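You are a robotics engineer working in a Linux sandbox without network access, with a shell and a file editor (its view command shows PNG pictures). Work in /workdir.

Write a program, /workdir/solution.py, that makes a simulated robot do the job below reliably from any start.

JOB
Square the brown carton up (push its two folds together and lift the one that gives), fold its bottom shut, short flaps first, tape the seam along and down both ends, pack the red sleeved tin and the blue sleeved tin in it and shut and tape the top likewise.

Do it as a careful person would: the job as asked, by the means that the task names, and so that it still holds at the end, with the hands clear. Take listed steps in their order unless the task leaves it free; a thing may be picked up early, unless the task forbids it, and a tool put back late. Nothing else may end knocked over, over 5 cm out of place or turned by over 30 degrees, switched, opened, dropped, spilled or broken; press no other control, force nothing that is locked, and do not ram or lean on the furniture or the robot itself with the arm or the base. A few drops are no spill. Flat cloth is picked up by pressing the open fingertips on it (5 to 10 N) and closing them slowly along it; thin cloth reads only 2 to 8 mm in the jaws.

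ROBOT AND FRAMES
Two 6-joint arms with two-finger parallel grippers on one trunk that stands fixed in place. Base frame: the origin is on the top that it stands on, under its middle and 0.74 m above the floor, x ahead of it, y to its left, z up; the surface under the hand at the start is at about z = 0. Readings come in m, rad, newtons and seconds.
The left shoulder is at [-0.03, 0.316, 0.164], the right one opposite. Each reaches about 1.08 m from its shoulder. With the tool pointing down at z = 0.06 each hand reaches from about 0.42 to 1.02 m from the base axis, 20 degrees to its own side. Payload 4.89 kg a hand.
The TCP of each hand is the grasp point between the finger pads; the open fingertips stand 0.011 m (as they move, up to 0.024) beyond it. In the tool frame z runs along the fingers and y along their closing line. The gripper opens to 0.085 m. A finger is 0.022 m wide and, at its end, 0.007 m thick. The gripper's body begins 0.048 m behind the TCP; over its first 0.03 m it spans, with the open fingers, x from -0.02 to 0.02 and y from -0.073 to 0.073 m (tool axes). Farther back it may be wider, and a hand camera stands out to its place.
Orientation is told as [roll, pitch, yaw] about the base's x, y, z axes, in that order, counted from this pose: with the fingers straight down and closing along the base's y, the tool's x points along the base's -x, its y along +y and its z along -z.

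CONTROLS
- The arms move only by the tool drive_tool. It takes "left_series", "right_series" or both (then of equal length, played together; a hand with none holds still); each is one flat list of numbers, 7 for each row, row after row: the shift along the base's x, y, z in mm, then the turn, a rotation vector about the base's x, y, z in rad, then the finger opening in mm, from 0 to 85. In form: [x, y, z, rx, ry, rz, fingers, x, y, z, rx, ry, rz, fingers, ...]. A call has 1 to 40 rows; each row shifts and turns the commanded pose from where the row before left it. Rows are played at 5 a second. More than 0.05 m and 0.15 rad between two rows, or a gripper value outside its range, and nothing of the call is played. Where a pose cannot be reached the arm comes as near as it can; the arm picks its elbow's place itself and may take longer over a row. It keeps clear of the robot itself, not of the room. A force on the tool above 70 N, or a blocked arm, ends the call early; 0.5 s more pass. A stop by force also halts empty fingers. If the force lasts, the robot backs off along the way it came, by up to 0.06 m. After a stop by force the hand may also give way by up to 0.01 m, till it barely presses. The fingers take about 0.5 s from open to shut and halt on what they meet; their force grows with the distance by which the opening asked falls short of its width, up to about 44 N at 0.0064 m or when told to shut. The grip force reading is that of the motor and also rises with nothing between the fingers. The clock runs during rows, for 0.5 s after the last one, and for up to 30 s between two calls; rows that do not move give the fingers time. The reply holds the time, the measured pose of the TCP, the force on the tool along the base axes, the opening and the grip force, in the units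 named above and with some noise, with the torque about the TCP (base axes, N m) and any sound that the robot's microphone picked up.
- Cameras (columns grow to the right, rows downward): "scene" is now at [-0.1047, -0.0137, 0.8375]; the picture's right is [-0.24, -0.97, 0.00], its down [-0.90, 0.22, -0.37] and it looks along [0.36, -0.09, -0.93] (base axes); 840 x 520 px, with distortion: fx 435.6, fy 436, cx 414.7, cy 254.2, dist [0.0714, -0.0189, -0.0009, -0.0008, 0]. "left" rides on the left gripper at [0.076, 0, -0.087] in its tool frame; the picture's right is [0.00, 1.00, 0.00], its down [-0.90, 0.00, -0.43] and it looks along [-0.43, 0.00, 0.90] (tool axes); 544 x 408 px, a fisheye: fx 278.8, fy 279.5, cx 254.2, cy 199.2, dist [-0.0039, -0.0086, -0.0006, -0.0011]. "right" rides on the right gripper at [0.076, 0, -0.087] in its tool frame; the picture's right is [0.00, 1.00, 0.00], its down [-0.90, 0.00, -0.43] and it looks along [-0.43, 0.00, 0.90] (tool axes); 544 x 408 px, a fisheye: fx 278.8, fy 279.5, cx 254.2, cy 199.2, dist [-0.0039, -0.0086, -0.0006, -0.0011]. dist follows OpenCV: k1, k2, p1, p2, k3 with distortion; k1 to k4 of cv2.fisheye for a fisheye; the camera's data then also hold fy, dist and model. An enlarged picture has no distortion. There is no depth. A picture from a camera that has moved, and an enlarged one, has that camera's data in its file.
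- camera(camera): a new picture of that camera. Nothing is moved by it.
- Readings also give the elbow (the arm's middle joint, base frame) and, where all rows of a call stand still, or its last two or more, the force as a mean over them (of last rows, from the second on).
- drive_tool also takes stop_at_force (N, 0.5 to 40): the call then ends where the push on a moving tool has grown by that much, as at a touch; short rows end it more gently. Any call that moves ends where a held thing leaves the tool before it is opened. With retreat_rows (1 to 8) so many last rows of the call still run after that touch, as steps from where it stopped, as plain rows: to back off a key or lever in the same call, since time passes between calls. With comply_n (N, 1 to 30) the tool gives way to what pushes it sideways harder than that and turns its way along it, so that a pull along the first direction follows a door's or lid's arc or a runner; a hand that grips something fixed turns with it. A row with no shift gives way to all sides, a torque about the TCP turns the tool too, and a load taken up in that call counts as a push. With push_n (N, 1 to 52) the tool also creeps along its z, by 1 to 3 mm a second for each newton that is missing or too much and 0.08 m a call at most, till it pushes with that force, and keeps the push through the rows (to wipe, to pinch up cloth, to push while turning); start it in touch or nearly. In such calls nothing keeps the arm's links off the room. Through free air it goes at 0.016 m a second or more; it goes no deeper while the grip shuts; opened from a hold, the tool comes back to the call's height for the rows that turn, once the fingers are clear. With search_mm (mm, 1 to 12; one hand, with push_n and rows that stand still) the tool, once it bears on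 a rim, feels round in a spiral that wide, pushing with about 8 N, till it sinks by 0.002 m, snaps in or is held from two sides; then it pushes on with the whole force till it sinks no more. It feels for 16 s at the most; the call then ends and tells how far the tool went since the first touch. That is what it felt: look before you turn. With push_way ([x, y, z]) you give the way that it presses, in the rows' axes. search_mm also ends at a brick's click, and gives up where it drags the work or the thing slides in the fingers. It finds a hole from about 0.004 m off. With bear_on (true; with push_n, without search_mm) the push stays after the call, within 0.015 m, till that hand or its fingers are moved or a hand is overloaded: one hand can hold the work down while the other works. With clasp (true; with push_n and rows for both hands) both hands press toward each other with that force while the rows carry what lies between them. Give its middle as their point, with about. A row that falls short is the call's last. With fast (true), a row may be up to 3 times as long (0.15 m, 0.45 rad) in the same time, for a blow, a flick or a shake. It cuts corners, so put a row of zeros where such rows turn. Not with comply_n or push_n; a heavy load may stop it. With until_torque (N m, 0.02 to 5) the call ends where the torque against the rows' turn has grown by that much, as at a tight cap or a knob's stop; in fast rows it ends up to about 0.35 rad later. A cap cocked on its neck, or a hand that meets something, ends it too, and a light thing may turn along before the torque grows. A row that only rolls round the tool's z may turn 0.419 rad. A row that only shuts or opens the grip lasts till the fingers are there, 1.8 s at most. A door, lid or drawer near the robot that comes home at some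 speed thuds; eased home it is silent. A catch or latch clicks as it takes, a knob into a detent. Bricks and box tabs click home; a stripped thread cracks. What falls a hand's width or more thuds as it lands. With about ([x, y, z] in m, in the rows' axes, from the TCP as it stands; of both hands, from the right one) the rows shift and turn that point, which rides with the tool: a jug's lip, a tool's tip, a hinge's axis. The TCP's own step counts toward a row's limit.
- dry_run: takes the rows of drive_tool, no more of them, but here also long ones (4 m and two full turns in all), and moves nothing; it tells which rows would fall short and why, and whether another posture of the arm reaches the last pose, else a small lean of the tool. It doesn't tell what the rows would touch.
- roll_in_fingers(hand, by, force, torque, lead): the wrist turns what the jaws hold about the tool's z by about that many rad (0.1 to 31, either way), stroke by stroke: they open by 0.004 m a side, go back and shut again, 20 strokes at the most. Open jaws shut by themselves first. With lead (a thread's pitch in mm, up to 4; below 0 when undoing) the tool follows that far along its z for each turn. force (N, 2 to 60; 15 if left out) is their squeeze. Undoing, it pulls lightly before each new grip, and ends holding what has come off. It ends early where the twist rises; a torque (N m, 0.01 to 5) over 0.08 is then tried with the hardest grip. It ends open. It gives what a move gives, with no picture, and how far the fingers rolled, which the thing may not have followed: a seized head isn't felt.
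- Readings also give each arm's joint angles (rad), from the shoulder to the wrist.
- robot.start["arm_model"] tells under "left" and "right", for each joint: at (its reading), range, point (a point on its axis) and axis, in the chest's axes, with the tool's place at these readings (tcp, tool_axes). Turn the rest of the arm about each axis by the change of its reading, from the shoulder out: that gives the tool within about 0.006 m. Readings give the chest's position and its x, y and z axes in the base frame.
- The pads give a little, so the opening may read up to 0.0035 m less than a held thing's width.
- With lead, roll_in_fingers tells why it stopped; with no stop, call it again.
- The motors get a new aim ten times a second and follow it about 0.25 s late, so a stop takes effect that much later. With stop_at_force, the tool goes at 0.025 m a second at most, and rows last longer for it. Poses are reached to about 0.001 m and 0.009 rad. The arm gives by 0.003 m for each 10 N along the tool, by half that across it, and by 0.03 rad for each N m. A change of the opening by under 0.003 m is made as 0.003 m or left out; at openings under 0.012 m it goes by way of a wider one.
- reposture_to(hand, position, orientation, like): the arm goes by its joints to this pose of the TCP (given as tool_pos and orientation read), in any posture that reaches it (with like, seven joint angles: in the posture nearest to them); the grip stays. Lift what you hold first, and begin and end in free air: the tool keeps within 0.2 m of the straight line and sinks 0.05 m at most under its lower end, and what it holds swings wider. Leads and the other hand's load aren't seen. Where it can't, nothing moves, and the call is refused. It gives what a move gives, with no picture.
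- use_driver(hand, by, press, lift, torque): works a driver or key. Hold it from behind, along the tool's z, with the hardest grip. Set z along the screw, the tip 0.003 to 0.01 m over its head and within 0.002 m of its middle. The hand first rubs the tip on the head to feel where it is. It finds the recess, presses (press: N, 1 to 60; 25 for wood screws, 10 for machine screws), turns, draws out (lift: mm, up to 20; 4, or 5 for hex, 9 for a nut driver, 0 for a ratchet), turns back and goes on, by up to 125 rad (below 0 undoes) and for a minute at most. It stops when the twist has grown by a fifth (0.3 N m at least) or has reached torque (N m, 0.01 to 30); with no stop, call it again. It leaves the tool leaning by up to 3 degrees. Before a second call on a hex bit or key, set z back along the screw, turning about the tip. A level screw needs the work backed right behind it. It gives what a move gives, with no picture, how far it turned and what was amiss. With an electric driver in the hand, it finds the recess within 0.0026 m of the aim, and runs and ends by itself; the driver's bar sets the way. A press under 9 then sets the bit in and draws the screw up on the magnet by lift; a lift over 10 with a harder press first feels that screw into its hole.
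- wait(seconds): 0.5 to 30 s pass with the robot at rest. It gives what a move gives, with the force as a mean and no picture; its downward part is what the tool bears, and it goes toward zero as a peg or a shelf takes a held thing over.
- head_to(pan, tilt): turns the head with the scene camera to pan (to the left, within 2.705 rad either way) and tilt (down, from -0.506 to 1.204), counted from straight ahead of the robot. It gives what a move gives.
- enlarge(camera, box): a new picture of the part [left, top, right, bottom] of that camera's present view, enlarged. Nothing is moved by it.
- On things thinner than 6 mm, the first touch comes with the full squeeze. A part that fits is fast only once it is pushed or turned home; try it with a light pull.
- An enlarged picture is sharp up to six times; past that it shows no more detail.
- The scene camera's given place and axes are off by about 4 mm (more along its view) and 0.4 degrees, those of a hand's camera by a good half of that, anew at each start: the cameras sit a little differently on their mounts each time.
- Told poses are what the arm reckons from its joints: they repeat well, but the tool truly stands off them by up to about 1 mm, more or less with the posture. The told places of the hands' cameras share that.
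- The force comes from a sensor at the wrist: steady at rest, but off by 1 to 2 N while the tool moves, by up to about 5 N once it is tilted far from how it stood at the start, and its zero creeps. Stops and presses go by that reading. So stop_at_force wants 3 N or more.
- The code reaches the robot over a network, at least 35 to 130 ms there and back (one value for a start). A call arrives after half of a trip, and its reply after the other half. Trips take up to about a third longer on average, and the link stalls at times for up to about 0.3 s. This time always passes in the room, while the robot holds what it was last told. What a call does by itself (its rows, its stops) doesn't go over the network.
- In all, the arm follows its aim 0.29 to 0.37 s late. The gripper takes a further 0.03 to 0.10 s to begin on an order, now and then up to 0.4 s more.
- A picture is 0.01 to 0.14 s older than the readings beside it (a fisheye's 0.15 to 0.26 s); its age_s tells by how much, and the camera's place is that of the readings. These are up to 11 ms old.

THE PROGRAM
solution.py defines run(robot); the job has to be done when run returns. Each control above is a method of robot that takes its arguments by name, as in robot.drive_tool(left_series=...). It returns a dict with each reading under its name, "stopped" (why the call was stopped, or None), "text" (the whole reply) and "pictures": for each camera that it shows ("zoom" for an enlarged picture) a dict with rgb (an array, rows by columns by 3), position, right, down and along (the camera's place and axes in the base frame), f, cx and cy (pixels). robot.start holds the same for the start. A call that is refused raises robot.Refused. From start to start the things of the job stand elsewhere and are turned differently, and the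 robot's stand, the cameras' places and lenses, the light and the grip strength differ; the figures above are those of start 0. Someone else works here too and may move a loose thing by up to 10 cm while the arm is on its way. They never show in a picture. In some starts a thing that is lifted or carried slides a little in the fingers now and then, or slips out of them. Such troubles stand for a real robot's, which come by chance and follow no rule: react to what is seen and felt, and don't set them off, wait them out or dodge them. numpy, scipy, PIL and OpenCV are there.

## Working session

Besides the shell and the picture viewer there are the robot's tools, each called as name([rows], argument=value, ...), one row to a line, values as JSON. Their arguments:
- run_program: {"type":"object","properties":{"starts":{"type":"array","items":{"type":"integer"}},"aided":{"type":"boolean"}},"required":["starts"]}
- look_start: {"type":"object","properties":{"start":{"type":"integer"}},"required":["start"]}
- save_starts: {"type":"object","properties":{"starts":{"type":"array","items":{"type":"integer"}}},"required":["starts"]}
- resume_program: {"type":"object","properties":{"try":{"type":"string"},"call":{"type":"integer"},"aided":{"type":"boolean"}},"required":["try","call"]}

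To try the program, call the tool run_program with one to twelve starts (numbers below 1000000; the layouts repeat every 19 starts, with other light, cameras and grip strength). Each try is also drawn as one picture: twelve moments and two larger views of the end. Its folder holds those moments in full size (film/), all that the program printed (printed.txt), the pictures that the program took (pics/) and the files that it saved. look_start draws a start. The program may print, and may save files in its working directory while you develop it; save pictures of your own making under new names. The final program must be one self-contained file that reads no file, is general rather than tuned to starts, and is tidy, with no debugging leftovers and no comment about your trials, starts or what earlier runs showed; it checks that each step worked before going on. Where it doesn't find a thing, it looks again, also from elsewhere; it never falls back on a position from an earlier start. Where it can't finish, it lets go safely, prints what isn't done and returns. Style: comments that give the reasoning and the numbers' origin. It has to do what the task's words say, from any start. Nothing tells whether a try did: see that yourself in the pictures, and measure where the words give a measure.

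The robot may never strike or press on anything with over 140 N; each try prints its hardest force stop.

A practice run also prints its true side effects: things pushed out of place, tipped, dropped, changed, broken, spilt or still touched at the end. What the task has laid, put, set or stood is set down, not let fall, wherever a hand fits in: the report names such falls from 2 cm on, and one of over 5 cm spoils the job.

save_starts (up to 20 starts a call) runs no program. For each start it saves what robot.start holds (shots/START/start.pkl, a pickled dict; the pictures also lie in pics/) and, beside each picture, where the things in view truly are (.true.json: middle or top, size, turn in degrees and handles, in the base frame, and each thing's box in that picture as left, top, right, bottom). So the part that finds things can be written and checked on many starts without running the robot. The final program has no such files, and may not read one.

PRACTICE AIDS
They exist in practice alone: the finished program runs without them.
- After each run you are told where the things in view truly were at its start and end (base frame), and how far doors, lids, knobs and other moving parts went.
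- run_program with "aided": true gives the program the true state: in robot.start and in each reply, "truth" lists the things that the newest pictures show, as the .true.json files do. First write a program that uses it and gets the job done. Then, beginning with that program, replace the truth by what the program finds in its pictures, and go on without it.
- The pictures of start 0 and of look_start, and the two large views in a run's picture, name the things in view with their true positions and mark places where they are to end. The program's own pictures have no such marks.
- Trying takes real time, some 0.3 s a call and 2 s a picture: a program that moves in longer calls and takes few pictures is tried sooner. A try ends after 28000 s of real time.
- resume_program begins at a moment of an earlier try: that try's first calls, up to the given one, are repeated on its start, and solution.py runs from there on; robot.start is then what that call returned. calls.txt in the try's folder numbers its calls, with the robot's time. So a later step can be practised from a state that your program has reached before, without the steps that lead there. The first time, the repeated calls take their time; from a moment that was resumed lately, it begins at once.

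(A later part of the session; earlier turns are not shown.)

```bash
cd /workdir; cat dev/spy.py; cat dev/build.py; cat dev/kmock.py; cat dev/see.py; cat /tmp/b1.py
```

```text
# ---- dev: logging
import time as _time, json as _json, traceback as _tb, pickle as _pickle
np.set_printoptions(precision=4,suppress=True,linewidth=200)
_LOG=open('log.txt','a',buffering=1)
def log(*a): print(*a,file=_LOG)
def _mm(f): p=table_place(f); return '(%.0f %.0f %.1f)'%(p[0]*1000,p[1]*1000,p[2])
REPLAY={}
class Spy:
    def __init__(s,robot): s.robot=robot; s.start=robot.start; s.Refused=robot.Refused; s.n=globals().get('CALL0',0); s.truth={}; s.cell=None; s.t=0; s.new={}; s.last={k:v for k,v in robot.start.items() if k!='pictures'}
    def __getattr__(s,name):
        def f(**kw):
            debug=kw.pop('debug',False)
            if s.n+1 in REPLAY:
                was,r=REPLAY[s.n+1]; assert was==name,(s.n+1,was,name)
            else: r=getattr(s.robot,name)(**kw)
            s.n+=1; s.t=r.get('time',s.t)
            keep={k:v for k,v in r.items() if k!='pictures' or (name in('camera','enlarge') and not debug and globals().get('KEEP',True))}
            with open('replies.pkl','ab') as g: _pickle.dump((s.n,name,keep),g)
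            if 'left_tool_pos' in r: s.last={k:v for k,v in r.items() if k!='pictures'}
            if name in('camera','enlarge'): s.new={}
            for t in r.get('truth') or (): s.truth[t['name']]=t; s.new[t['name']]=t
            fr=[x for x in _tb.extract_stack() if x.name not in('_run_code','_run_module_as_main','run_path','_run_module_code','f','drive','play','run','<lambda>','w','<module>')][-2:]
            o='%d %s t=%.0f'%(s.n,'/'.join('%s:%d'%(x.name,x.lineno) for x in fr),s.t)
            if name in('camera','enlarge'):
                with open('truth.jsonl','a') as g: g.write(_json.dumps({'call':s.n,'cam':kw['camera'] if name=='camera' else 'zoom','truth':r.get('truth'),'q':[a.joints.tolist() for a in s.cell.arms],'w':[float(a.width) for a in s.cell.arms],'corr':s.job.eyes.mount.tolist(),'box':None if s.job.box is None else [s.job.box.frame.tolist(),s.job.box.shut],'places':{n:p.tolist() for n,p in s.job.places.items()},'step':s.step})+'\n')
                log(o,name,kw['camera'])
            elif name in('drive_tool','wait'):
                for h in [k[:-7] for k in kw if k.endswith('series')] or ['left','right']:
                    o+=' |%s p%s F%s M%s w%.1f'%(h[0],np.round(np.array(r[h+'_tool_pos'])*1000).astype(int).tolist(),r[h+'_wrist_force'],r[h+'_wrist_torque'],r[h+'_grip_width']*1000)
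                if r.get('heard'): o+=' H:'+str(r['heard'])[:60]
                if r['stopped']: o+=' STOP '+str(r['stopped'])[:90]
                if 'out of reach' in r['text']: o+=' REACH '+[l for l in r['text'].split('\n') if 'out of reach' in l][0][-110:]
                log(o.replace(', ',','))
            return r
        return f
def _true(spy,name):
    n,d={'carton':('brown carton',0),'gun':('red tape gun',0),'red tin':('red sleeved tin',90),'blue tin':('blue sleeved tin',90)}[name]
    t=spy.new.get(n); return '-' if t is None else _mm(on_table(*t['centre'][:2],t['yaw']+d))
def _wrap(cls,name,show):
    g=getattr(cls,name)
    def w(*a,**k):
        r=g(*a,**k); show(r,*a); return r
    setattr(cls,name,w)
_find=find
def find(picture,name,near=None):
    r=_find(picture,name,near); log('  find',name,'-' if r[0] is None else _mm(r[0]),'%.2f'%r[1],'true',_true(SPY,name)); return r
_wrap(Eyes,'flat_carton',lambda r,s,p: log('  carton',_mm(r),'meant',_mm(p),'true',_true(SPY,'carton')))
def true_box(spy,box):
    T=spy.new
    log('  flaps',' '.join('%s=%.0f'%(''.join(w[0] for w in k.split()[2:4]),t['now']) for k,t in sorted(T.items()) if 'now' in t and 'carton' in k),
        [(k,[t.get(x) for x in('centre','top','yaw','tilt') if x in t]) for k,t in T.items() if k in('brown carton','brown carton inside') or 'sleeved' in k])
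    f=box.frame; t=T.get('brown carton'); i=T.get('brown carton inside')
    if t is not None:
        c=np.array(t['centre']); ax=0 if abs(f[2,0])<0.5 else 1
        d=wrapped(t['yaw']-np.degrees(np.arctan2(f[1,ax],f[0,ax])),90); R=turn(Z,d)@f[:3,:3]; return pose(c-R@[0,0.077,0],R)
    if i is not None and abs(f[2,2])>0.9: return pose([*i['top'][:2],0],turn(Z,wrapped(i['yaw']-table_place(f)[2],90))@f[:3,:3])
if not hasattr(Eyes,'box'):
    def _box(s,box):
        s.close_up(box.frame[:3,3],0.22); f=true_box(SPY,box)
        if f is None: log('  BOX NOT SEEN'); return box
        log('  box',f[:3,3],'thought',box.frame[:3,3],'turned %.1f'%np.degrees(twist(box.frame,f)[2]))
        if norm(f[:2,3]-box.frame[:2,3])>0.06: raise Trouble('box far off')
        return Box(f,box.shut)
    Eyes.box=_box
def _state(job): return {k:(('Box',v.frame,v.shut) if isinstance(v,Box) else v) for k,v in job.__dict__.items() if k not in('cell','eyes','plan','left','right')},job.cell.blocks,job.cell.clutter,job.eyes.mount,job.eyes.pan,SPY.last,job.eyes.overview and {**job.eyes.overview.__dict__,'image':np.zeros((520,840,1),'u1'),'blurred':{}},[(a.aim,a.opening,a.load) for a in job.cell.arms]
def flaps(tag='',box=[300,120,520,300]):
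    r=SPY.enlarge(camera='scene',box=box,debug=True); T={t['name']:t for t in r['truth']}
    log('   ',tag,' '.join('%s=%.0f'%(''.join(w[0] for w in k.split()[2:4]),t['now']) for k,t in sorted(T.items()) if 'now' in t and 'carton' in k),[(t['top'],t['yaw']) for k,t in T.items() if k=='brown carton inside'])
def dev_job(robot):
    global SPY
    SPY=Spy(robot); job=SPY.job=Job(SPY); SPY.cell=job.cell; SPY.step=''
    return job
def run(robot):
    first=0
    if globals().get('STATE'):
        import base64,zlib
        first,n,(d,blocks,clutter,mount,pan,*more,arms)=_pickle.loads(zlib.decompress(base64.b64decode(STATE)))
        REPLAY.update(_pickle.loads(zlib.decompress(base64.b64decode(REPLIES))))
        if more: robot.start=more[0]
        job=dev_job(robot); SPY.n,job.cell.blocks,job.cell.clutter,job.eyes.mount,job.eyes.pan=n,blocks,clutter,mount,pan; job.__dict__.update(d)
        if isinstance(job.box,tuple): job.box=Box(*job.box[1:])
        for a,(a.aim,a.opening,a.load) in zip(job.cell.arms,arms): pass
        if more: job.eyes.overview=Picture.__new__(Picture); job.eyes.overview.__dict__.update(more[1])
        else: job.eyes.overview=Picture(SPY.camera(camera='scene')['pictures']['scene'],NO_LOAD)
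    else: job=dev_job(robot)
    t0=_time.time(); done=[]
    try:
        for k,(what,step) in list(enumerate(job.steps()))[first:globals().get('LAST')]:
            _pickle.dump((k,SPY.n,_state(job)),open('state%02d.pkl'%k,'wb')); SPY.step=what
            log('STEP %d %s real %.0f'%(k,what,_time.time()-t0)); done.append('%d@%d'%(k,SPY.n)); step()
        _pickle.dump((k+1,SPY.n,_state(job)),open('state%02d.pkl'%(k+1),'wb')); print('done')
    except Trouble as e:
        print('TROUBLE in',k,what,':',e,[(x.name,x.lineno) for x in _tb.extract_tb(e.__traceback__)][1:])
        try: SPY.camera(camera='scene',debug=True)
        except Exception: pass
    print('steps',' '.join(done),'real %.0f'%(_time.time()-t0))
# build.py final | dev [RUN STEP] [last=N] [extra.py] : solution.py from src (dev: with logging; RUN STEP: resume state)
import sys,pickle,glob,base64,zlib,os
R=lambda f: open('/workdir/'+f).read()
src=''.join(R('src/'+f) for f in sorted(os.listdir('/workdir/src')) if f.endswith('.py'))
if sys.argv[1]=='dev':
    src+=R('dev/spy.py'); a=sys.argv[2:]
    for x in a:
        if x.startswith('last='): src+='LAST=%s\n'%x[5:]
        if x.endswith('.py'): src+=open(x).read()
    upto=[int(x[5:]) for x in a if x.startswith('call=')]
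    a=[x for x in a if '=' not in x and not x.endswith('.py')]
    if a:
        run=sorted(glob.glob('/workdir/runs/%s*'%a[0]))[-1]; b=open(run+'/state%02d.pkl'%int(a[1]),'rb').read()
        src+='STATE=%r\n'%base64.b64encode(zlib.compress(b)).decode()
        class U(pickle.Unpickler):
            def find_class(s,m,n): return type(n,(),{}) if not m.startswith(('numpy','builtins')) else super().find_class(m,n)
        import io; n=U(io.BytesIO(b)).load()[1]; rep={}
        if upto:
            g=open(run+'/replies.pkl','rb')
            while True:
                try: k,name,r=pickle.load(g)
                except EOFError: break
                if n<k<=upto[0]: rep[k]=(name,r)
        src+='REPLIES=%r\n'%base64.b64encode(zlib.compress(pickle.dumps(rep))).decode()
        print('resume',os.path.basename(run),'call',(upto or [n])[0])
open('/workdir/solution.py','w').write(src); compile(src,'solution.py','exec')
# kinematic mock of the whole job on true layouts: kmock.py K [K..]
import sys,time,pickle,io,contextlib,traceback
sys.path.insert(0,'/workdir/dev')
import lay, xlib
src=''.join(open('/workdir/src/'+f).read() for f in('a_geo.py','b_arm.py','c_things.py','e_job.py'))
S=type(sys)('S'); exec(compile(src,'SRC','exec'),S.__dict__); import numpy as np
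open('/tmp/SRC.py','w').write(src)
def true_map(k):
    dy,dx,th,B=lay.layout(k)
    P=np.stack(list(np.meshgrid(*[S.MAP_LOW[i]+S.MAP_STEP*np.arange(S.MAP_SHAPE[i]) for i in(0,1)],indexing='ij'))+[np.zeros(S.MAP_SHAPE)+0.003],-1)
    d=np.min([xlib.sdf(P,*b) for n,b in B.items()]+[P[...,1]-(dy-0.8),P[...,0]+0.12-dx],0)
    return np.maximum(d,0),{n:[B[n]] for n in('leaf','leaf2','wall')},th
class Rob:
    def __init__(s,k):
        s.d=pickle.load(open(f'/workdir/shots/{k}/start.pkl','rb')); s.t=0; s.n=0; s.low=[]
        s.q={h:xlib.qof(s.d,h) for h in('left','right')}; s.M={h:xlib.fk(h,s.q[h]) for h in s.q}; s.w={h:0.085 for h in s.q}; s.start=s.reply(); s.held={}
    def reply(s):
        r=dict(s.d,text='',stopped=None,heard='snap')
        for h in s.q: r[h+'_tool_pos']=list(s.M[h][:3,3]); r[h+'_orientation']=xlib.rpy(s.M[h]); r[h+'_joint angles']=xlib.q7(s.q[h]); r[h+'_grip_width']=s.w[h]
        return r
    def drive_tool(s,left_series=None,right_series=None,**kw):
        ser={h:np.reshape(v,(-1,7)) for h,v in(('left',left_series),('right',right_series)) if v is not None}; s.n+=1; s.t+=0.6; worst=(9,)
        for i in range(len(list(ser.values())[0])):
            s.t+=max(0.2,max(np.linalg.norm(v[i,:3]) for v in ser.values())/25*('stop_at_force' in kw))
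            for h,v in ser.items():
                assert np.linalg.norm(v[i,:3])<=50 and np.linalg.norm(v[i,3:6])<=0.15 and 0<=v[i,6]<=85,v[i]
                s.M[h]=xlib.T(s.M[h][:3,3]+v[i,:3]/1000,xlib.Rot.from_rotvec(v[i,3:6]).as_matrix()@s.M[h][:3,:3]); s.w[h]=max(v[i,6]/1000,s.held.get(h,0))
                if v[i,6]>0: s.held.pop(h,0)
                q=xlib.ik(h,s.M[h]); c=xlib.clear(h,q,s.q['left' if h=='right' else 'right'],s.w[h])
                if np.abs(q-s.q[h]).max()>0.7: c=(-0.4,'jump%d'%np.abs(q-s.q[h]).argmax())
                s.q[h]=q; worst=min(worst,c+(h,))
        if worst[0]<0: s.low.append((s.step,[f.name for f in traceback.extract_stack() if f.filename=='SRC'][-3:-1],worst))
        return s.reply()
    def wait(s,seconds): s.t+=seconds; return s.reply()
def go(k):
    rob=Rob(k); places,bench,clutter=pickle.load(open('/workdir/dev/surv/%d.pkl'%k,'rb')); tall={'bench':bench}
    class Eyes:
        def __init__(s,cell): s.cell=cell
        def rise(s):
            c=s.cell; c.blocks.update(tall); c.clutter=clutter
            c.drive({a:[S.raised(a.aim,0.42-a.aim[2,3])] for a in c.arms}); c.fold_back(*c.arms)
        def survey(s):
            s.rise()
            return places
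        def loose_thing(s,name,places,arm): rob.held[arm.side]=0.022 if name=='gun' else 0.057; rob.keep=True; return places[name]
        def calibrate(s,p): return p
        def flat_carton(s,p): return p
        def box(s,b): return b
    rooms={}
    if not hasattr(S.Cell,'begin0'): S.Cell.begin0=S.Cell.begin
    def begin(c,*m,**k): rooms[rob.step]=min(rooms.get(rob.step,1),*[x.room for x in m]); S.Cell.begin0(c,*m,**k)
    S.Cell.begin=begin
    S.Eyes=Eyes; S.Cell.press=lambda *a: None
    if not hasattr(S.Cell,'grip0'): S.Cell.grip0=S.Cell.grip
    def grip(c,arm,op):
        if op==0 and traceback.extract_stack()[-2].name=='pick': rob.held[arm.side]=0.022 if arm.opening<0.06 else 0.057
        S.Cell.grip0(c,arm,op)
    S.Cell.grip=grip
    job=S.Job(rob); t0=time.time(); out=''
    try:
        for what,step in job.steps():
            rob.step=what; step()
            if what=='plan': out+=' W%s S%s'%(np.round(S.table_place(job.taping_site),2).tolist(),np.round(S.table_place(job.squaring_site[0]),2).tolist()+[job.squaring_site[1]])
            if what=='clear a place': out+=' tins%s'%[np.round(S.table_place(job.places[n]),2).tolist() for n in S.TINS]
            if what=='plan': out+=' T%s%+d %.0fs'%(np.round(S.table_place(job.turning_site[0]),2).tolist(),job.turning_site[1],time.time()-t0)
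            if what=='plan': out+=' gun%s b%.0f'%(np.round(S.table_place(job.gun_spot),2).tolist(),np.degrees(np.arcsin(job.taping_grip[0,2])))
        res='OK'
    except Exception as e:
        res='FAIL %s: %r %s'%(what,e,[(f.name,f.lineno) for f in traceback.extract_tb(e.__traceback__) if f.filename=='SRC'])
    import draw,cv2; im=draw.draw(S,job,[(f,h,c) for f,h,c in((getattr(job,'taping_site',None),[0.104,0.079,0],(0,160,0)),) if f is not None]); cv2.putText(im,str(k),(5,25),0,0.8,(0,0,0),2); cv2.imwrite('/tmp/km%d.png'%k,im); go.job=job
    print(k,res,'sim %.0f s %d calls cpu %.0f'%(rob.t,rob.n,time.time()-t0),out.replace(', ',','),{k[:12]:round(v*1000) for k,v in rooms.items() if v<0.008} or '',rob.low[:2] or '',flush=True)
if __name__=='__main__':
    for k in sys.argv[1:]: go(int(k))
# helpers for perception tests
import sys,glob,json,time,re,pickle
sys.path.insert(0,'/workdir/dev')
import numpy as np, cv2, xlib, lay
src=''.join(open('/workdir/src/'+f).read() for f in('a_geo.py','b_arm.py','c_things.py','d_see.py','e_job.py'))
S=type(sys)('S'); open('/tmp/SRC.py','w').write(src); exec(compile(src,'/tmp/SRC.py','exec'),S.__dict__)
np.set_printoptions(precision=3,suppress=True,linewidth=200)
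def truth(r):
    T={}
    for l in open(r+'/truth.jsonl'):
        for t in json.loads(l)['truth']: T[t['name']]=t
    return T
def hiding(ql=None,qr=None):
    b=[S.Arm(h).body(np.array(q) if q is not None else S.FOLDED_BACK,0.085,S.NO_LOAD)[0] for h,q in(('left',ql),('right',qr))]
    return S.robot_balls(b)
def overlay(pic,rgb,outline,frame,col=(0,255,0)):
    for look,(pts,out) in outline.groups:
        for u in pic.project(S.apply(frame,pts.reshape(-1,3))): cv2.circle(rgb,(int(round(u[0]*4)),int(round(u[1]*4))),3,col,-1,cv2.LINE_AA,2)
def shots(r):
    """(log entry, picture data) for each picture of a dev run"""
    L=[json.loads(l) for l in open(r+'/truth.jsonl')]; F=[f for f in sorted(glob.glob(r+'/pics/*.png')) if '/000_' not in f]
    F=F[-len(L):]; return [(l,xlib.loadpic(f),f) for l,f in zip(L,F)]
class FakeCell:
    def __init__(s,l,D):
        s.arms=s.left,s.right=S.Arm('left'),S.Arm('right')
        for a,q,w in zip(s.arms,l['q'],l['w']): a.joints=np.array(q); a.width=w; a.tool=a.shape(a.joints)[0]
        s.robot=s; s.D=D
    def camera(s,camera): return {'pictures':{camera:s.D}}
    def wait(s,t): pass
    def other(s,a): return s.right if a is s.left else s.left
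def picture_of(l,D):
    c=FakeCell(l,D); e=S.Eyes(c); e.mount=np.array(l['corr'])
    return e.scene_picture(D) if l['cam'] in('scene','zoom') else e.hand_picture(getattr(c,l['cam']))
def mm(f): p=S.table_place(f); return '(%.0f %.0f %.1f)'%(p[0]*1000,p[1]*1000,p[2])
def true_place(l,name):
    n,d={'carton':('brown carton',0),'gun':('red tape gun',0),'red tin':('red sleeved tin',90),'blue tin':('blue sleeved tin',90)}[name]
    return next((S.on_table(*t['centre'][:2],t['yaw']+d) for t in l['truth'] or () if t['name']==n),None)
def sheet(ims,cols,W,path='/workdir/v/a.png'):
    ims=[cv2.resize(i,(W,int(W*i.shape[0]/i.shape[1])),interpolation=cv2.INTER_AREA) for i in ims]; H=max(i.shape[0] for i in ims)
    ims=[cv2.copyMakeBorder(i,0,H-i.shape[0],0,0,0) for i in ims]; ims+=[ims[0]*0]*(-len(ims)%cols)
    cv2.imwrite(path,np.vstack([np.hstack(ims[i:i+cols]) for i in range(0,len(ims),cols)])[...,::-1])
import sys; sys.path.insert(0,'dev')
from see import *
def truth_box(l):
    T={t['name']:t for t in l['truth']}; f=np.array(l['box'][0]); t=T.get('brown carton'); i=T.get('brown carton inside')
    if t is not None:
        c=np.array(t['centre']); ax=0 if abs(f[2,0])<0.5 else 1
        d=S.wrapped(t['yaw']-np.degrees(np.arctan2(f[1,ax],f[0,ax])),90); R=S.turn(S.Z,d)@f[:3,:3]; return S.pose(c-R@[0,0.077,0],R)
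    if i is not None and abs(f[2,2])>0.9: return S.pose([*i['top'][:2],0],S.turn(S.Z,S.wrapped(i['yaw']-S.table_place(f)[2],90))@f[:3,:3])
def flaps_of(l): return ' '.join('%s=%.0f'%(''.join(w[0] for w in t['name'].split()[2:4]),t['now']) for t in sorted(l['truth'],key=lambda t:t['name']) if 'now' in t and 'carton' in t['name'] and (abs(t['now'])>3))
def state(l):
    b=S.Box(np.array(l['box'][0]),tuple(l['box'][1]))
    if l['step']=='long flaps': b=b.but(folded=(65,65,0,0))
    return b
if __name__=='__main__':
  ims=[]
  for r in sys.argv[1:]:
    r=glob.glob('runs/'+r+'*')[-1]
    for l,D,f in shots(r):
        if not l.get('box') or l['cam']!='zoom': continue
        p=picture_of(l,D); b=state(l); t0=time.time()
        g,s=S.fit_box(p,b,(0.02,8)); t1=time.time()
        if g.upper_end and g.upper_end not in g.shut: g=S.fit_flaps(p,g); g,s=S.fit_box(p,g,(0,0))
        tb=truth_box(l); far=[S.fit_box(p,b.but(frame=S.shifted(g.frame,np.array([d]))[0]),(0.02,8))[1] for d in([.09,0,10],[0,.09,-10],[-.06,-.06,0],[0.04,-0.04,15])]
        print(f[5:8],f[-12:-4],l['step'][:10],'%.2f'%s,'off',np.round(far,2),None if tb is None else (np.round((g.frame-tb)[:2,3]*1000,1),round(np.degrees(S.twist(tb,g.frame)[2]),1)),g.folded,flaps_of(l),'%.1f %.1f'%(t1-t0,time.time()-t1))
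        rgb=D['rgb'].copy(); overlay(p,rgb,S.box_outline(g,p),g.frame); ims.append(rgb)
  sheet(ims[:12],3,560)
```

```bash
cd /workdir; ls runs | tail -30; cat /tmp/x.py
```

```text
038_start12
038_start13
038_start14
038_start15
038_start16
038_start17
038_start18
038_start7
038_start8
038_start9
039_start16
040_start16
041_start16
042_start16
043_start16
044_start16
045_start16
046_start16
047_start16
048_start16
049_start16
050_start16
051_start16
052_start38
052_start42
052_start48
052_start51
053_start48
054_start38
055_start38
def _peek(job,end=1):
    g=job.box.ground(); c=job.cell
    for lean in(45,35,55):
        for cam in(1,-1):
            t=g@pose([end*0.2,0,job.box.top()+0.04],leaning(end*X,lean,cam*end*X))
            try: c.travel(job.left,t,OPEN); c.wait(0.5); SPY.camera(camera='left',debug=True); return
            except Trouble as e: log(e)
_w=Cell.press
def _press(s,arm,direction,*a):
    _w(s,arm,direction,*a); j=SPY.job
    if len(arm.load): log('      roller',np.round(apply(inverse(j.box.ground())@s.left.tool@inverse(j.taping_grip),ROLLER)*1000,1),'F',np.round(j.box.ground()[:3,:3].T@(s.left.force-a[-1]),1))
Cell.press=_press
_t=Job.tape
def _tape(s): _t(s); _peek(s)
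Job.tape=_tape
_l=Job.look_at_box
def _look(s):
    if SPY.step.startswith('pack'): s.cell.wait(0.5); SPY.camera(camera='left',debug=True)
    _l(s)
Job.look_at_box=_look
_b=Cell.begin
def _begin(c,*moves,**k):
    _b(c,*moves,**k); fr=_tb.extract_stack()[-2].name
    if fr in('pick','hold_down'): return
    c.wait(0.5)
    for m in moves: SPY.camera(camera=m.arm.side,debug=True)
    j=SPY.job; t=SPY.new.get('brown carton'); log('   begin rooms',[round(m.room*1000) for m in moves],t and (t['centre'],t['yaw']))
Cell.begin=_begin
_p=Job.pick
def _pick(s,arm,*a):
    r=_p(s,arm,*a); s.cell.wait(0.5); SPY.camera(camera=arm.side,debug=True); return r
Job.pick=_pick
```

```bash
cd /workdir; OMP_NUM_THREADS=1 python /tmp/b1.py 052_start48 052_start42 2>&1 | tail -30
```

```text
052 082_zoom square the 0.73 off [0.41 0.32 0.26 0.52] (array([-0.3, -1.8]), np.float64(0.7)) (0, 0, 0, 0)  0.1 0.3
052 099_zoom stand it b 0.68 off [0.45 0.36 0.3  0.57] (array([ 3.7, -3.9]), np.float64(-2.5)) (0, -3, 0, 63)  0.1 0.6
052 112_zoom steer 0.70 off [0.49 0.4  0.36 0.38] (array([-3.3, -2.1]), np.float64(0.1)) (0, 0, 0, -3)  0.1 0.7
052 243_zoom tape the b 0.61 off [0.36 0.35 0.32 0.37] (array([-1. , -1.7]), np.float64(0.5)) (0, 0, 0, 0)  0.1 0.2
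052 261_zoom turn the b 0.35 off [0.34 0.26 0.29 0.37] (array([83.2, 72.4]), np.float64(-26.8)) (0, 0, 0, 0) bb=52 rb=87 0.1 0.2
```

```bash
cd /workdir; cat > /tmp/b2.py <<'E'
import sys; sys.path.insert(0,'dev'); sys.path.insert(0,'/tmp')
from see import *
from b1 import truth_box
r=glob.glob('runs/052_start48')[0]
for l,D,f in shots(r):
    if '099_zoom' not in f: continue
    print([ {k:v for k,v in t.items() if k not in('box','picture')} for t in l['truth'] if 'carton' in t['name']])
    p=picture_of(l,D); b=S.Box(np.array(l['box'][0]),tuple(l['box'][1])); tb=b.but(frame=truth_box(l))
    print(mm(b.frame),mm(tb.frame))
    g,s=S.fit_box(p,b,(0.02,8))
    ims=[]
    for x in (g,tb):
        print(S.box_outline(x,p).score(p,x.frame[None],0.003))
        rgb=D['rgb'].copy(); overlay(p,rgb,S.box_outline(x,p),x.frame); ims.append(rgb)
    print(rgb.shape)
    sheet(ims,2,800)
E
python /tmp/b2.py
```

```text
[{'name': 'brown carton', 'centre': [0.225, -0.008, 0.127], 'size': [0.2, 0.101, 0.004], 'yaw': -83.0, 'tilt': 90, 'foot_top_z': [0.076, 0.177]}, {'name': 'brown carton inside', 'top': [0.301, 0.001, 0.171], 'size': [0.188, 0.138], 'yaw': -83.0}, {'name': 'brown carton right bottom flap', 'centre': [0.314, -0.103, 0.211], 'handles': [[0.29, -0.105, 0.241]], 'moves': 'turns', 'axis': [-1.0, -0.08, 0.0], 'pivot': [0.314, -0.103, 0.173], 'now': -0.0, 'shut_open': [90.0, 0.0]}, {'name': 'brown carton left bottom flap', 'centre': [0.29, 0.099, 0.211], 'handles': [[0.314, 0.101, 0.241]], 'moves': 'turns', 'axis': [1.0, 0.08, 0.0], 'pivot': [0.29, 0.099, 0.173], 'now': 0.0, 'shut_open': [90.0, 0.0]}]
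(303 -1 -84.0) (301 1 -83.0)
[0.741]
[0.722]
(519, 840, 3)
```

View /workdir/v/a.png

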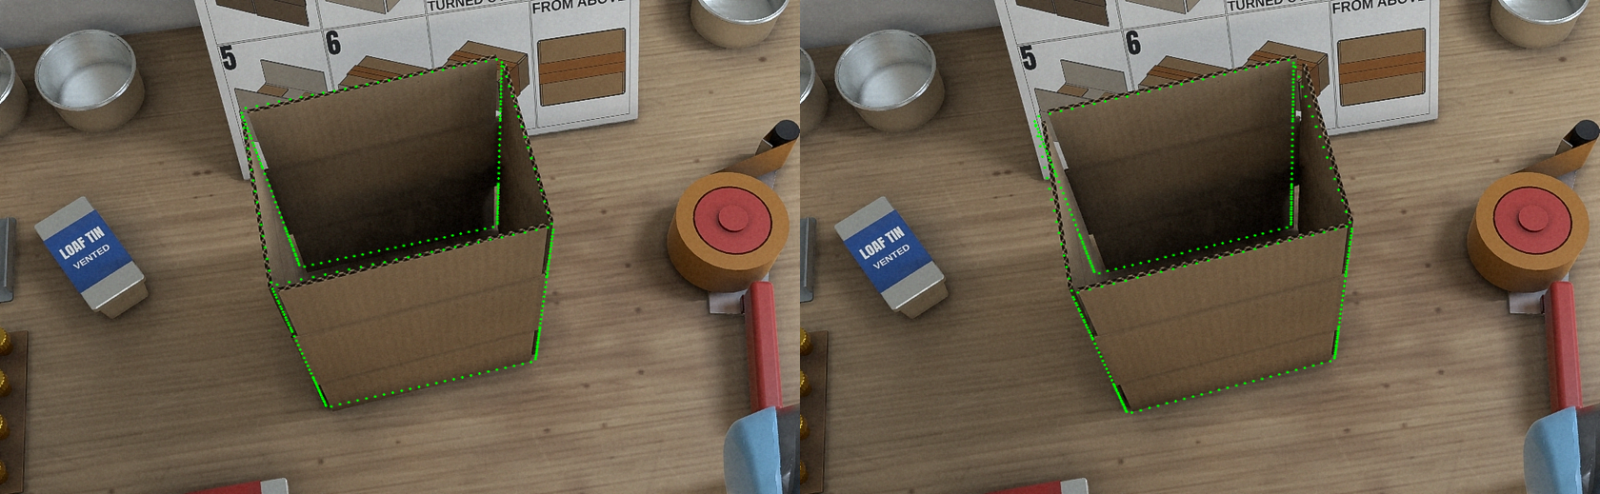

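```bash
cd /workdir; tail -42 solution.py | cut -c1-260; cat /tmp/g1.py; cat dev/kall.sh dev/l.sh dev/t.sh; cp -r src /tmp/src_1230
```

```text
    else: job=dev_job(robot)
    t0=_time.time(); done=[]
    try:
        for k,(what,step) in list(enumerate(job.steps()))[first:globals().get('LAST')]:
            _pickle.dump((k,SPY.n,_state(job)),open('state%02d.pkl'%k,'wb')); SPY.step=what
            log('STEP %d %s real %.0f'%(k,what,_time.time()-t0)); done.append('%d@%d'%(k,SPY.n)); step()
        _pickle.dump((k+1,SPY.n,_state(job)),open('state%02d.pkl'%(k+1),'wb')); print('done')
    except Trouble as e:
        print('TROUBLE in',k,what,':',e,[(x.name,x.lineno) for x in _tb.extract_tb(e.__traceback__)][1:])
        try: SPY.camera(camera='scene',debug=True)
        except Exception: pass
    print('steps',' '.join(done),'real %.0f'%(_time.time()-t0))
LAST=5
def wall():
    r=SPY.enlarge(camera='scene',box=[300,120,520,300],debug=True); T={t['name']:t for t in r['truth']}
    return [(k[13:],t.get('now')) for k,t in T.items() if k.endswith('wall')],T.get('brown carton',{}).get('centre')
def _square(s):
    c,left,right,flat=s.cell,s.left,s.right,s.places['carton']
    fixed,giving=s.plan.squaring(flat,0)
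    with s.plan.supposing(without=['carton']): pair=c.choose_pair([fixed],0.05,[giving],0.05,'carton')
    c.begin(*pair)
    R=lambda a,gap,h: giving_fold_hand(flat,a,gap,h-0.0092)
    c.drive({left:[fixed_fold_hand(flat,0.012,0.006)],right:[R(2,0.012,0.008)]},0.008,guard=15,settle=True)
    free={a:a.force for a in c.arms}; err={}
    for a,p in((left,fixed_fold_hand(flat,0.012,0.003)),(right,R(2,0.012,0.005))):
        c.drive({a:[p]},0.002,settle=True); c.press(a,-Z,5,0.0003,free[a]); err[a]=a.tool[2,3]-p[2,3]+(0.003-0.022*sin(10) if a is left else 0.005-0.022*sin(15)); log('   TOUCH',a.side,err[a]*1000,a.force-free[a])
    u=flat[:3,0]
    for hl,hr in((4.3,9.2),(4.3,7.2),(4.3,11.2),(5.5,9.2),(5.5,8),(4.3,8.2),(4.3,10.2)):
        L=lambda gap: fixed_fold_hand(flat,gap,hl/1000+err[left]); h=hr/1000+err[right]
        c.drive({left:[L(0.012)],right:[R(2,0.012,h)]},0.004,settle=True); free=right.force
        c.drive({left:[L(-0.002)],right:[R(2,-0.002,h)]},0.002,settle=True); f0=right.force-free
        try: c.press(right,-u,16,0.0003,free)
        except Trouble: log('   EXP',hl,hr,'nothing'); continue
        off=pose((right.aim-R(2,-0.002,h))[:3,3]); o=[]
        for a in(6,10,15):
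            c.drive({right:[off@R(a,-0.002,h)]},0.003,settle=True); f=right.force-free; o.append((round(f@u,1),round(f[2],1)))
        log('   EXP',hl,hr,'f0 %.1f extra %.1f'%(f0@u,-off[:3,3]@u*1000),np.array(o).tolist(),wall())
        c.drive({right:[off@R(2,-0.002,h)]},0.003)
        c.drive({left:[L(0.012)],right:[R(2,0.012,h)]},0.004); log('      after',wall())
Job.square=_square
STATE='eJzUvXk8lO/7/62UVAppJyklVFLZl46SNomsqaQUQmXfQkSI0IKyJoSy72u47Ps2Y5nFHllapMhWdPv0mebsO9P7+1vuz/143N/5471czzlnTmPmdTyv4zwvc3fJU/2lDL9up5ecluC/E8Dvw2R2U/eavmXAv/6b8bq1SYDPehPrW2a3hS5fM7XQF7plfdPKSNfCQvd2gA/LZQv9a6YmllYW1tesAvwDfJb+umeAzzITvX/fxT/gNIN7wNFFV
REPLIES='eJxrYKmdogcABWIBxA=='
import sys; sys.path.insert(0,'dev')
from see import *
r='runs/052_start48'
class U(pickle.Unpickler):
    def find_class(s,m,n): return type(n,(),{}) if not m.startswith(('numpy','builtins')) else super().find_class(m,n)
k,n,st=U(open(r+'/state10.pkl','rb')).load(); grip=st[0]['taping_grip']; print(grip)
ims=[]
for l,D,f in shots(r):
    if f.endswith(('181_left.png','187_left.png')):
        p=picture_of(l,D); c=FakeCell(l,D); rgb=D['rgb'].copy()
        G=c.left.tool@np.linalg.inv(grip) if '187' in f else np.array(l['places']['gun'])
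        print(f,mm(G),G[:3,3],[t for t in l['truth'] if 'gun' in t['name']])
        overlay(p,rgb,S.OUTLINES['gun'],G); ims.append(rgb)
sheet(ims,2,700)
#!/bin/bash
cd /workdir; L=${@:-0 1 3 4 5 6 7 8 9 10 11 12 13 14 15 16 17 18}
echo $L | tr ' ' '\n' | OMP_NUM_THREADS=1 xargs -P2 -n1 python dev/kmock.py 2>&1 | sort -n | sed 's/np.float64//g' | cut -c1-${W:-400}
#!/bin/bash
# l.sh [run-glob] [from-step] [to-step]: print log
cd /workdir; R=$(ls -d runs/${1:-*}* | tail -1); [ "$1" = last ] && R=$(ls -d runs/* | tail -1)
awk -v a=${2:-0} -v b=${3:-99} '/^STEP/{s=$2} s>=a && s<=b' $R/log.txt | grep -v -E "${X:-(fold_back|travel:)[^HS]*$|camera scene|enlarge}" | cut -c1-${W:-210}
#!/bin/bash
# t.sh RUN step n: compact tail of a step's log
W=170 /workdir/dev/l.sh $1 $2 $2 | sed 's/_drive:[0-9]*//g; s/ M\[[^]]*\]//' | awk '/roller/{printf " => %s",$0; next}{printf "\n%s",$0}' | sed 's/  */ /g' | tail -${3:-30}; echo
```

```bash
cd /workdir; grep -v '^  ' runs/055_start38/log.txt | cut -c1-200 | head -30; grep '^  ' runs/055_start38/log.txt | cut -c1-200 | head -40
```

```text
STEP 4 square the carton real 0
57 begin:547/travel:541 t=125 |l p[269,-13,79] F[0.3,-0.4,-0.1] M[0.06,0.02,0.0] w50.4
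58 begin:547/travel:541 t=129 |r p[307,-416,77] F[-0.3,-0.2,0.6] M[0.02,-0.04,0.01] w49.9
59 _square:1909 t=133 |l p[269,-14,26] F[-0.2,-0.3,-0.9] M[0.01,-0.05,0.01] w50.4 |r p[307,-416,26] F[-0.5,-0.5,0.5] M[0.05,-0.08,-0.03] w49.9
60 _square:1912 t=134 |l p[269,-13,23] F[-0.4,0.5,0.4] M[-0.04,-0.06,0.0] w50.4
61 _square:1912/press:507 t=136 |l p[269,-13,23] F[-0.6,0.6,2.6] M[-0.02,-0.02,0.02] w50.4
62 _square:1912/press:507 t=138 |l p[269,-13,23] F[-1.1,1.2,5.3] M[0.0,0.02,0.01] w50.4
63 _square:1912/press:507 t=139 |l p[269,-13,23] F[-1.2,1.3,5.3] M[-0.02,0.01,0.02] w50.4
64 _square:1912/press:507 t=141 |l p[269,-13,23] F[-1.0,0.9,2.7] M[-0.05,-0.05,0.02] w50.4
65 _square:1912/press:507 t=142 |l p[269,-13,23] F[-0.6,0.9,2.9] M[-0.04,0.0,0.01] w50.4
66 _square:1912/press:507 t=144 |l p[269,-13,23] F[-1.4,1.2,5.4] M[0.0,-0.01,0.02] w50.4
67 _square:1912/press:507 t=145 |l p[269,-13,23] F[-1.3,1.2,5.1] M[-0.01,0.0,-0.01] w50.4
68 _square:1912 t=147 |r p[307,-417,23] F[-0.5,-0.1,0.7] M[-0.02,-0.08,-0.03] w49.9
69 _square:1912/press:507 t=149 |r p[307,-417,23] F[-0.9,0.5,3.7] M[-0.02,-0.06,-0.02] w49.9
70 _square:1912/press:507 t=150 |r p[307,-417,23] F[-1.8,1.8,7.4] M[-0.04,-0.06,-0.02] w50.4
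71 _square:1912/press:507 t=152 |r p[307,-417,23] F[-1.7,0.3,4.5] M[0.03,-0.07,-0.04] w50.4
72 _square:1916 t=154 |l p[269,-13,23] F[-0.6,0.4,0.3] M[-0.08,-0.04,0.01] w50.4 |r p[307,-417,27] F[-0.7,-0.3,0.5] M[0.01,-0.1,-0.03] w49.9
73 _square:1917 t=157 |l p[270,-26,23] F[0.5,6.0,0.6] M[0.02,0.05,0.07] w50.4 |r p[306,-404,27] F[-0.4,-6.7,-0.3] M[-0.04,-0.08,-0.05] w49.9
74 _square:1918/press:507 t=158 |r p[306,-403,28] F[-0.4,-10.0,0.3] M[-0.19,-0.11,-0.04] w49.9
75 _square:1918/press:507 t=160 |r p[306,-402,28] F[-0.1,-13.9,0.3] M[-0.19,-0.11,-0.06] w49.9
76 _square:1918/press:507 t=161 |r p[306,-401,28] F[0.2,-14.3,0.2] M[-0.23,-0.09,-0.06] w49.9
77 _square:1922 t=164 |r p[306,-401,38] F[0.0,-14.1,0.5] M[-0.2,-0.07,-0.02] w49.9
78 _square:1922 t=166 |r p[306,-399,49] F[0.4,-13.1,0.8] M[-0.17,-0.01,0.02] w49.9
79 _square:1922 t=168 |r p[306,-396,62] F[-0.4,-14.2,1.9] M[-0.26,-0.07,0.02] w49.9
80 _square:1923/wall:1901 t=168 enlarge scene
81 _square:1924 t=171 |r p[305,-401,29] F[1.0,-14.9,1.2] M[-0.27,-0.02,-0.02] w50.4
82 _square:1925 t=173 |l p[269,-14,23] F[-0.1,-0.4,-0.8] M[0.01,-0.03,0.01] w50.4 |r p[307,-416,27] F[-0.4,-0.1,0.6] M[-0.02,-0.06,0.0] w49.9
83 _square:1925/wall:1901 t=173 enlarge scene
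84 _square:1916 t=175 |l p[269,-14,23] F[-0.3,-0.4,-0.8] M[0.02,-0.07,0.01] w50.4 |r p[306,-416,25] F[-0.4,-0.3,0.4] M[0.02,-0.06,-0.03] w49.9
85 _square:1917 t=178 |l p[270,-26,23] F[0.3,7.8,0.6] M[-0.01,0.05,0.02] w50.4 |r p[306,-404,26] F[0.3,-7.1,0.1] M[-0.06,-0.06,-0.07] w50.4
   TOUCH left -0.4834966440987044 [-1.1  1.5  6. ]
   TOUCH right -0.649339266717841 [-1.2  0.8  4. ]
   EXP 4.3 9.2 f0 6.4 extra 5.5 [[13.8, 0.0], [12.8, 0.3], [13.9, 1.4]] ([('left wall', 15.8), ('back wall', 164.2)], [0.281, -0.138, 0.002])
      after ([('left wall', 2.0), ('back wall', 178.0)], [0.281, -0.137, 0.002])
   EXP 4.3 7.2 f0 6.8 extra 4.8 [[13.6, 0.3], [14.6, 0.7], [14.2, 1.6]] ([('left wall', 15.8), ('back wall', 164.2)], [0.28, -0.138, 0.002])
      after ([('left wall', 2.1), ('back wall', 177.9)], [0.28, -0.137, 0.002])
   EXP 4.3 11.2 f0 7.5 extra 3.6 [[13.5, 0.3], [13.4, 1.3], [12.5, 1.4]] ([('left wall', 15.8), ('back wall', 164.2)], [0.28, -0.138, 0.002])
      after ([('left wall', 2.1), ('back wall', 177.9)], [0.28, -0.137, 0.002])
   EXP 5.5 9.2 f0 9.1 extra 3.5 [[14.2, 0.5], [14.3, 0.4], [14.7, 1.6]] ([('left wall', 15.9), ('back wall', 164.2)], [0.28, -0.137, 0.002])
      after ([('left wall', 2.4), ('back wall', 177.6)], [0.28, -0.137, 0.002])
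   EXP 5.5 8 f0 9.8 extra 2.6 [[14.7, 0.1], [13.8, 0.3], [14.7, 1.0]] ([('left wall', 16.1), ('back wall', 163.9)], [0.28, -0.138, 0.002])
      after ([('left wall', 2.6), ('back wall', 177.4)], [0.279, -0.137, 0.002])
   EXP 4.3 8.2 f0 11.6 extra 2.1 [[14.6, 0.6], [13.7, 0.9], [14.2, 1.0]] ([('left wall', 16.5), ('back wall', 163.5)], [0.279, -0.137, 0.002])
      after ([('left wall', 2.9), ('back wall', 177.1)], [0.279, -0.137, 0.002])
   EXP 4.3 10.2 f0 12.0 extra 2.0 [[16.2, 0.5], [15.3, 0.9], [13.8, 1.6]] ([('left wall', 16.6), ('back wall', 163.5)], [0.279, -0.137, 0.002])
      after ([('left wall', 3.2), ('back wall', 176.8)], [0.279, -0.137, 0.002])
```

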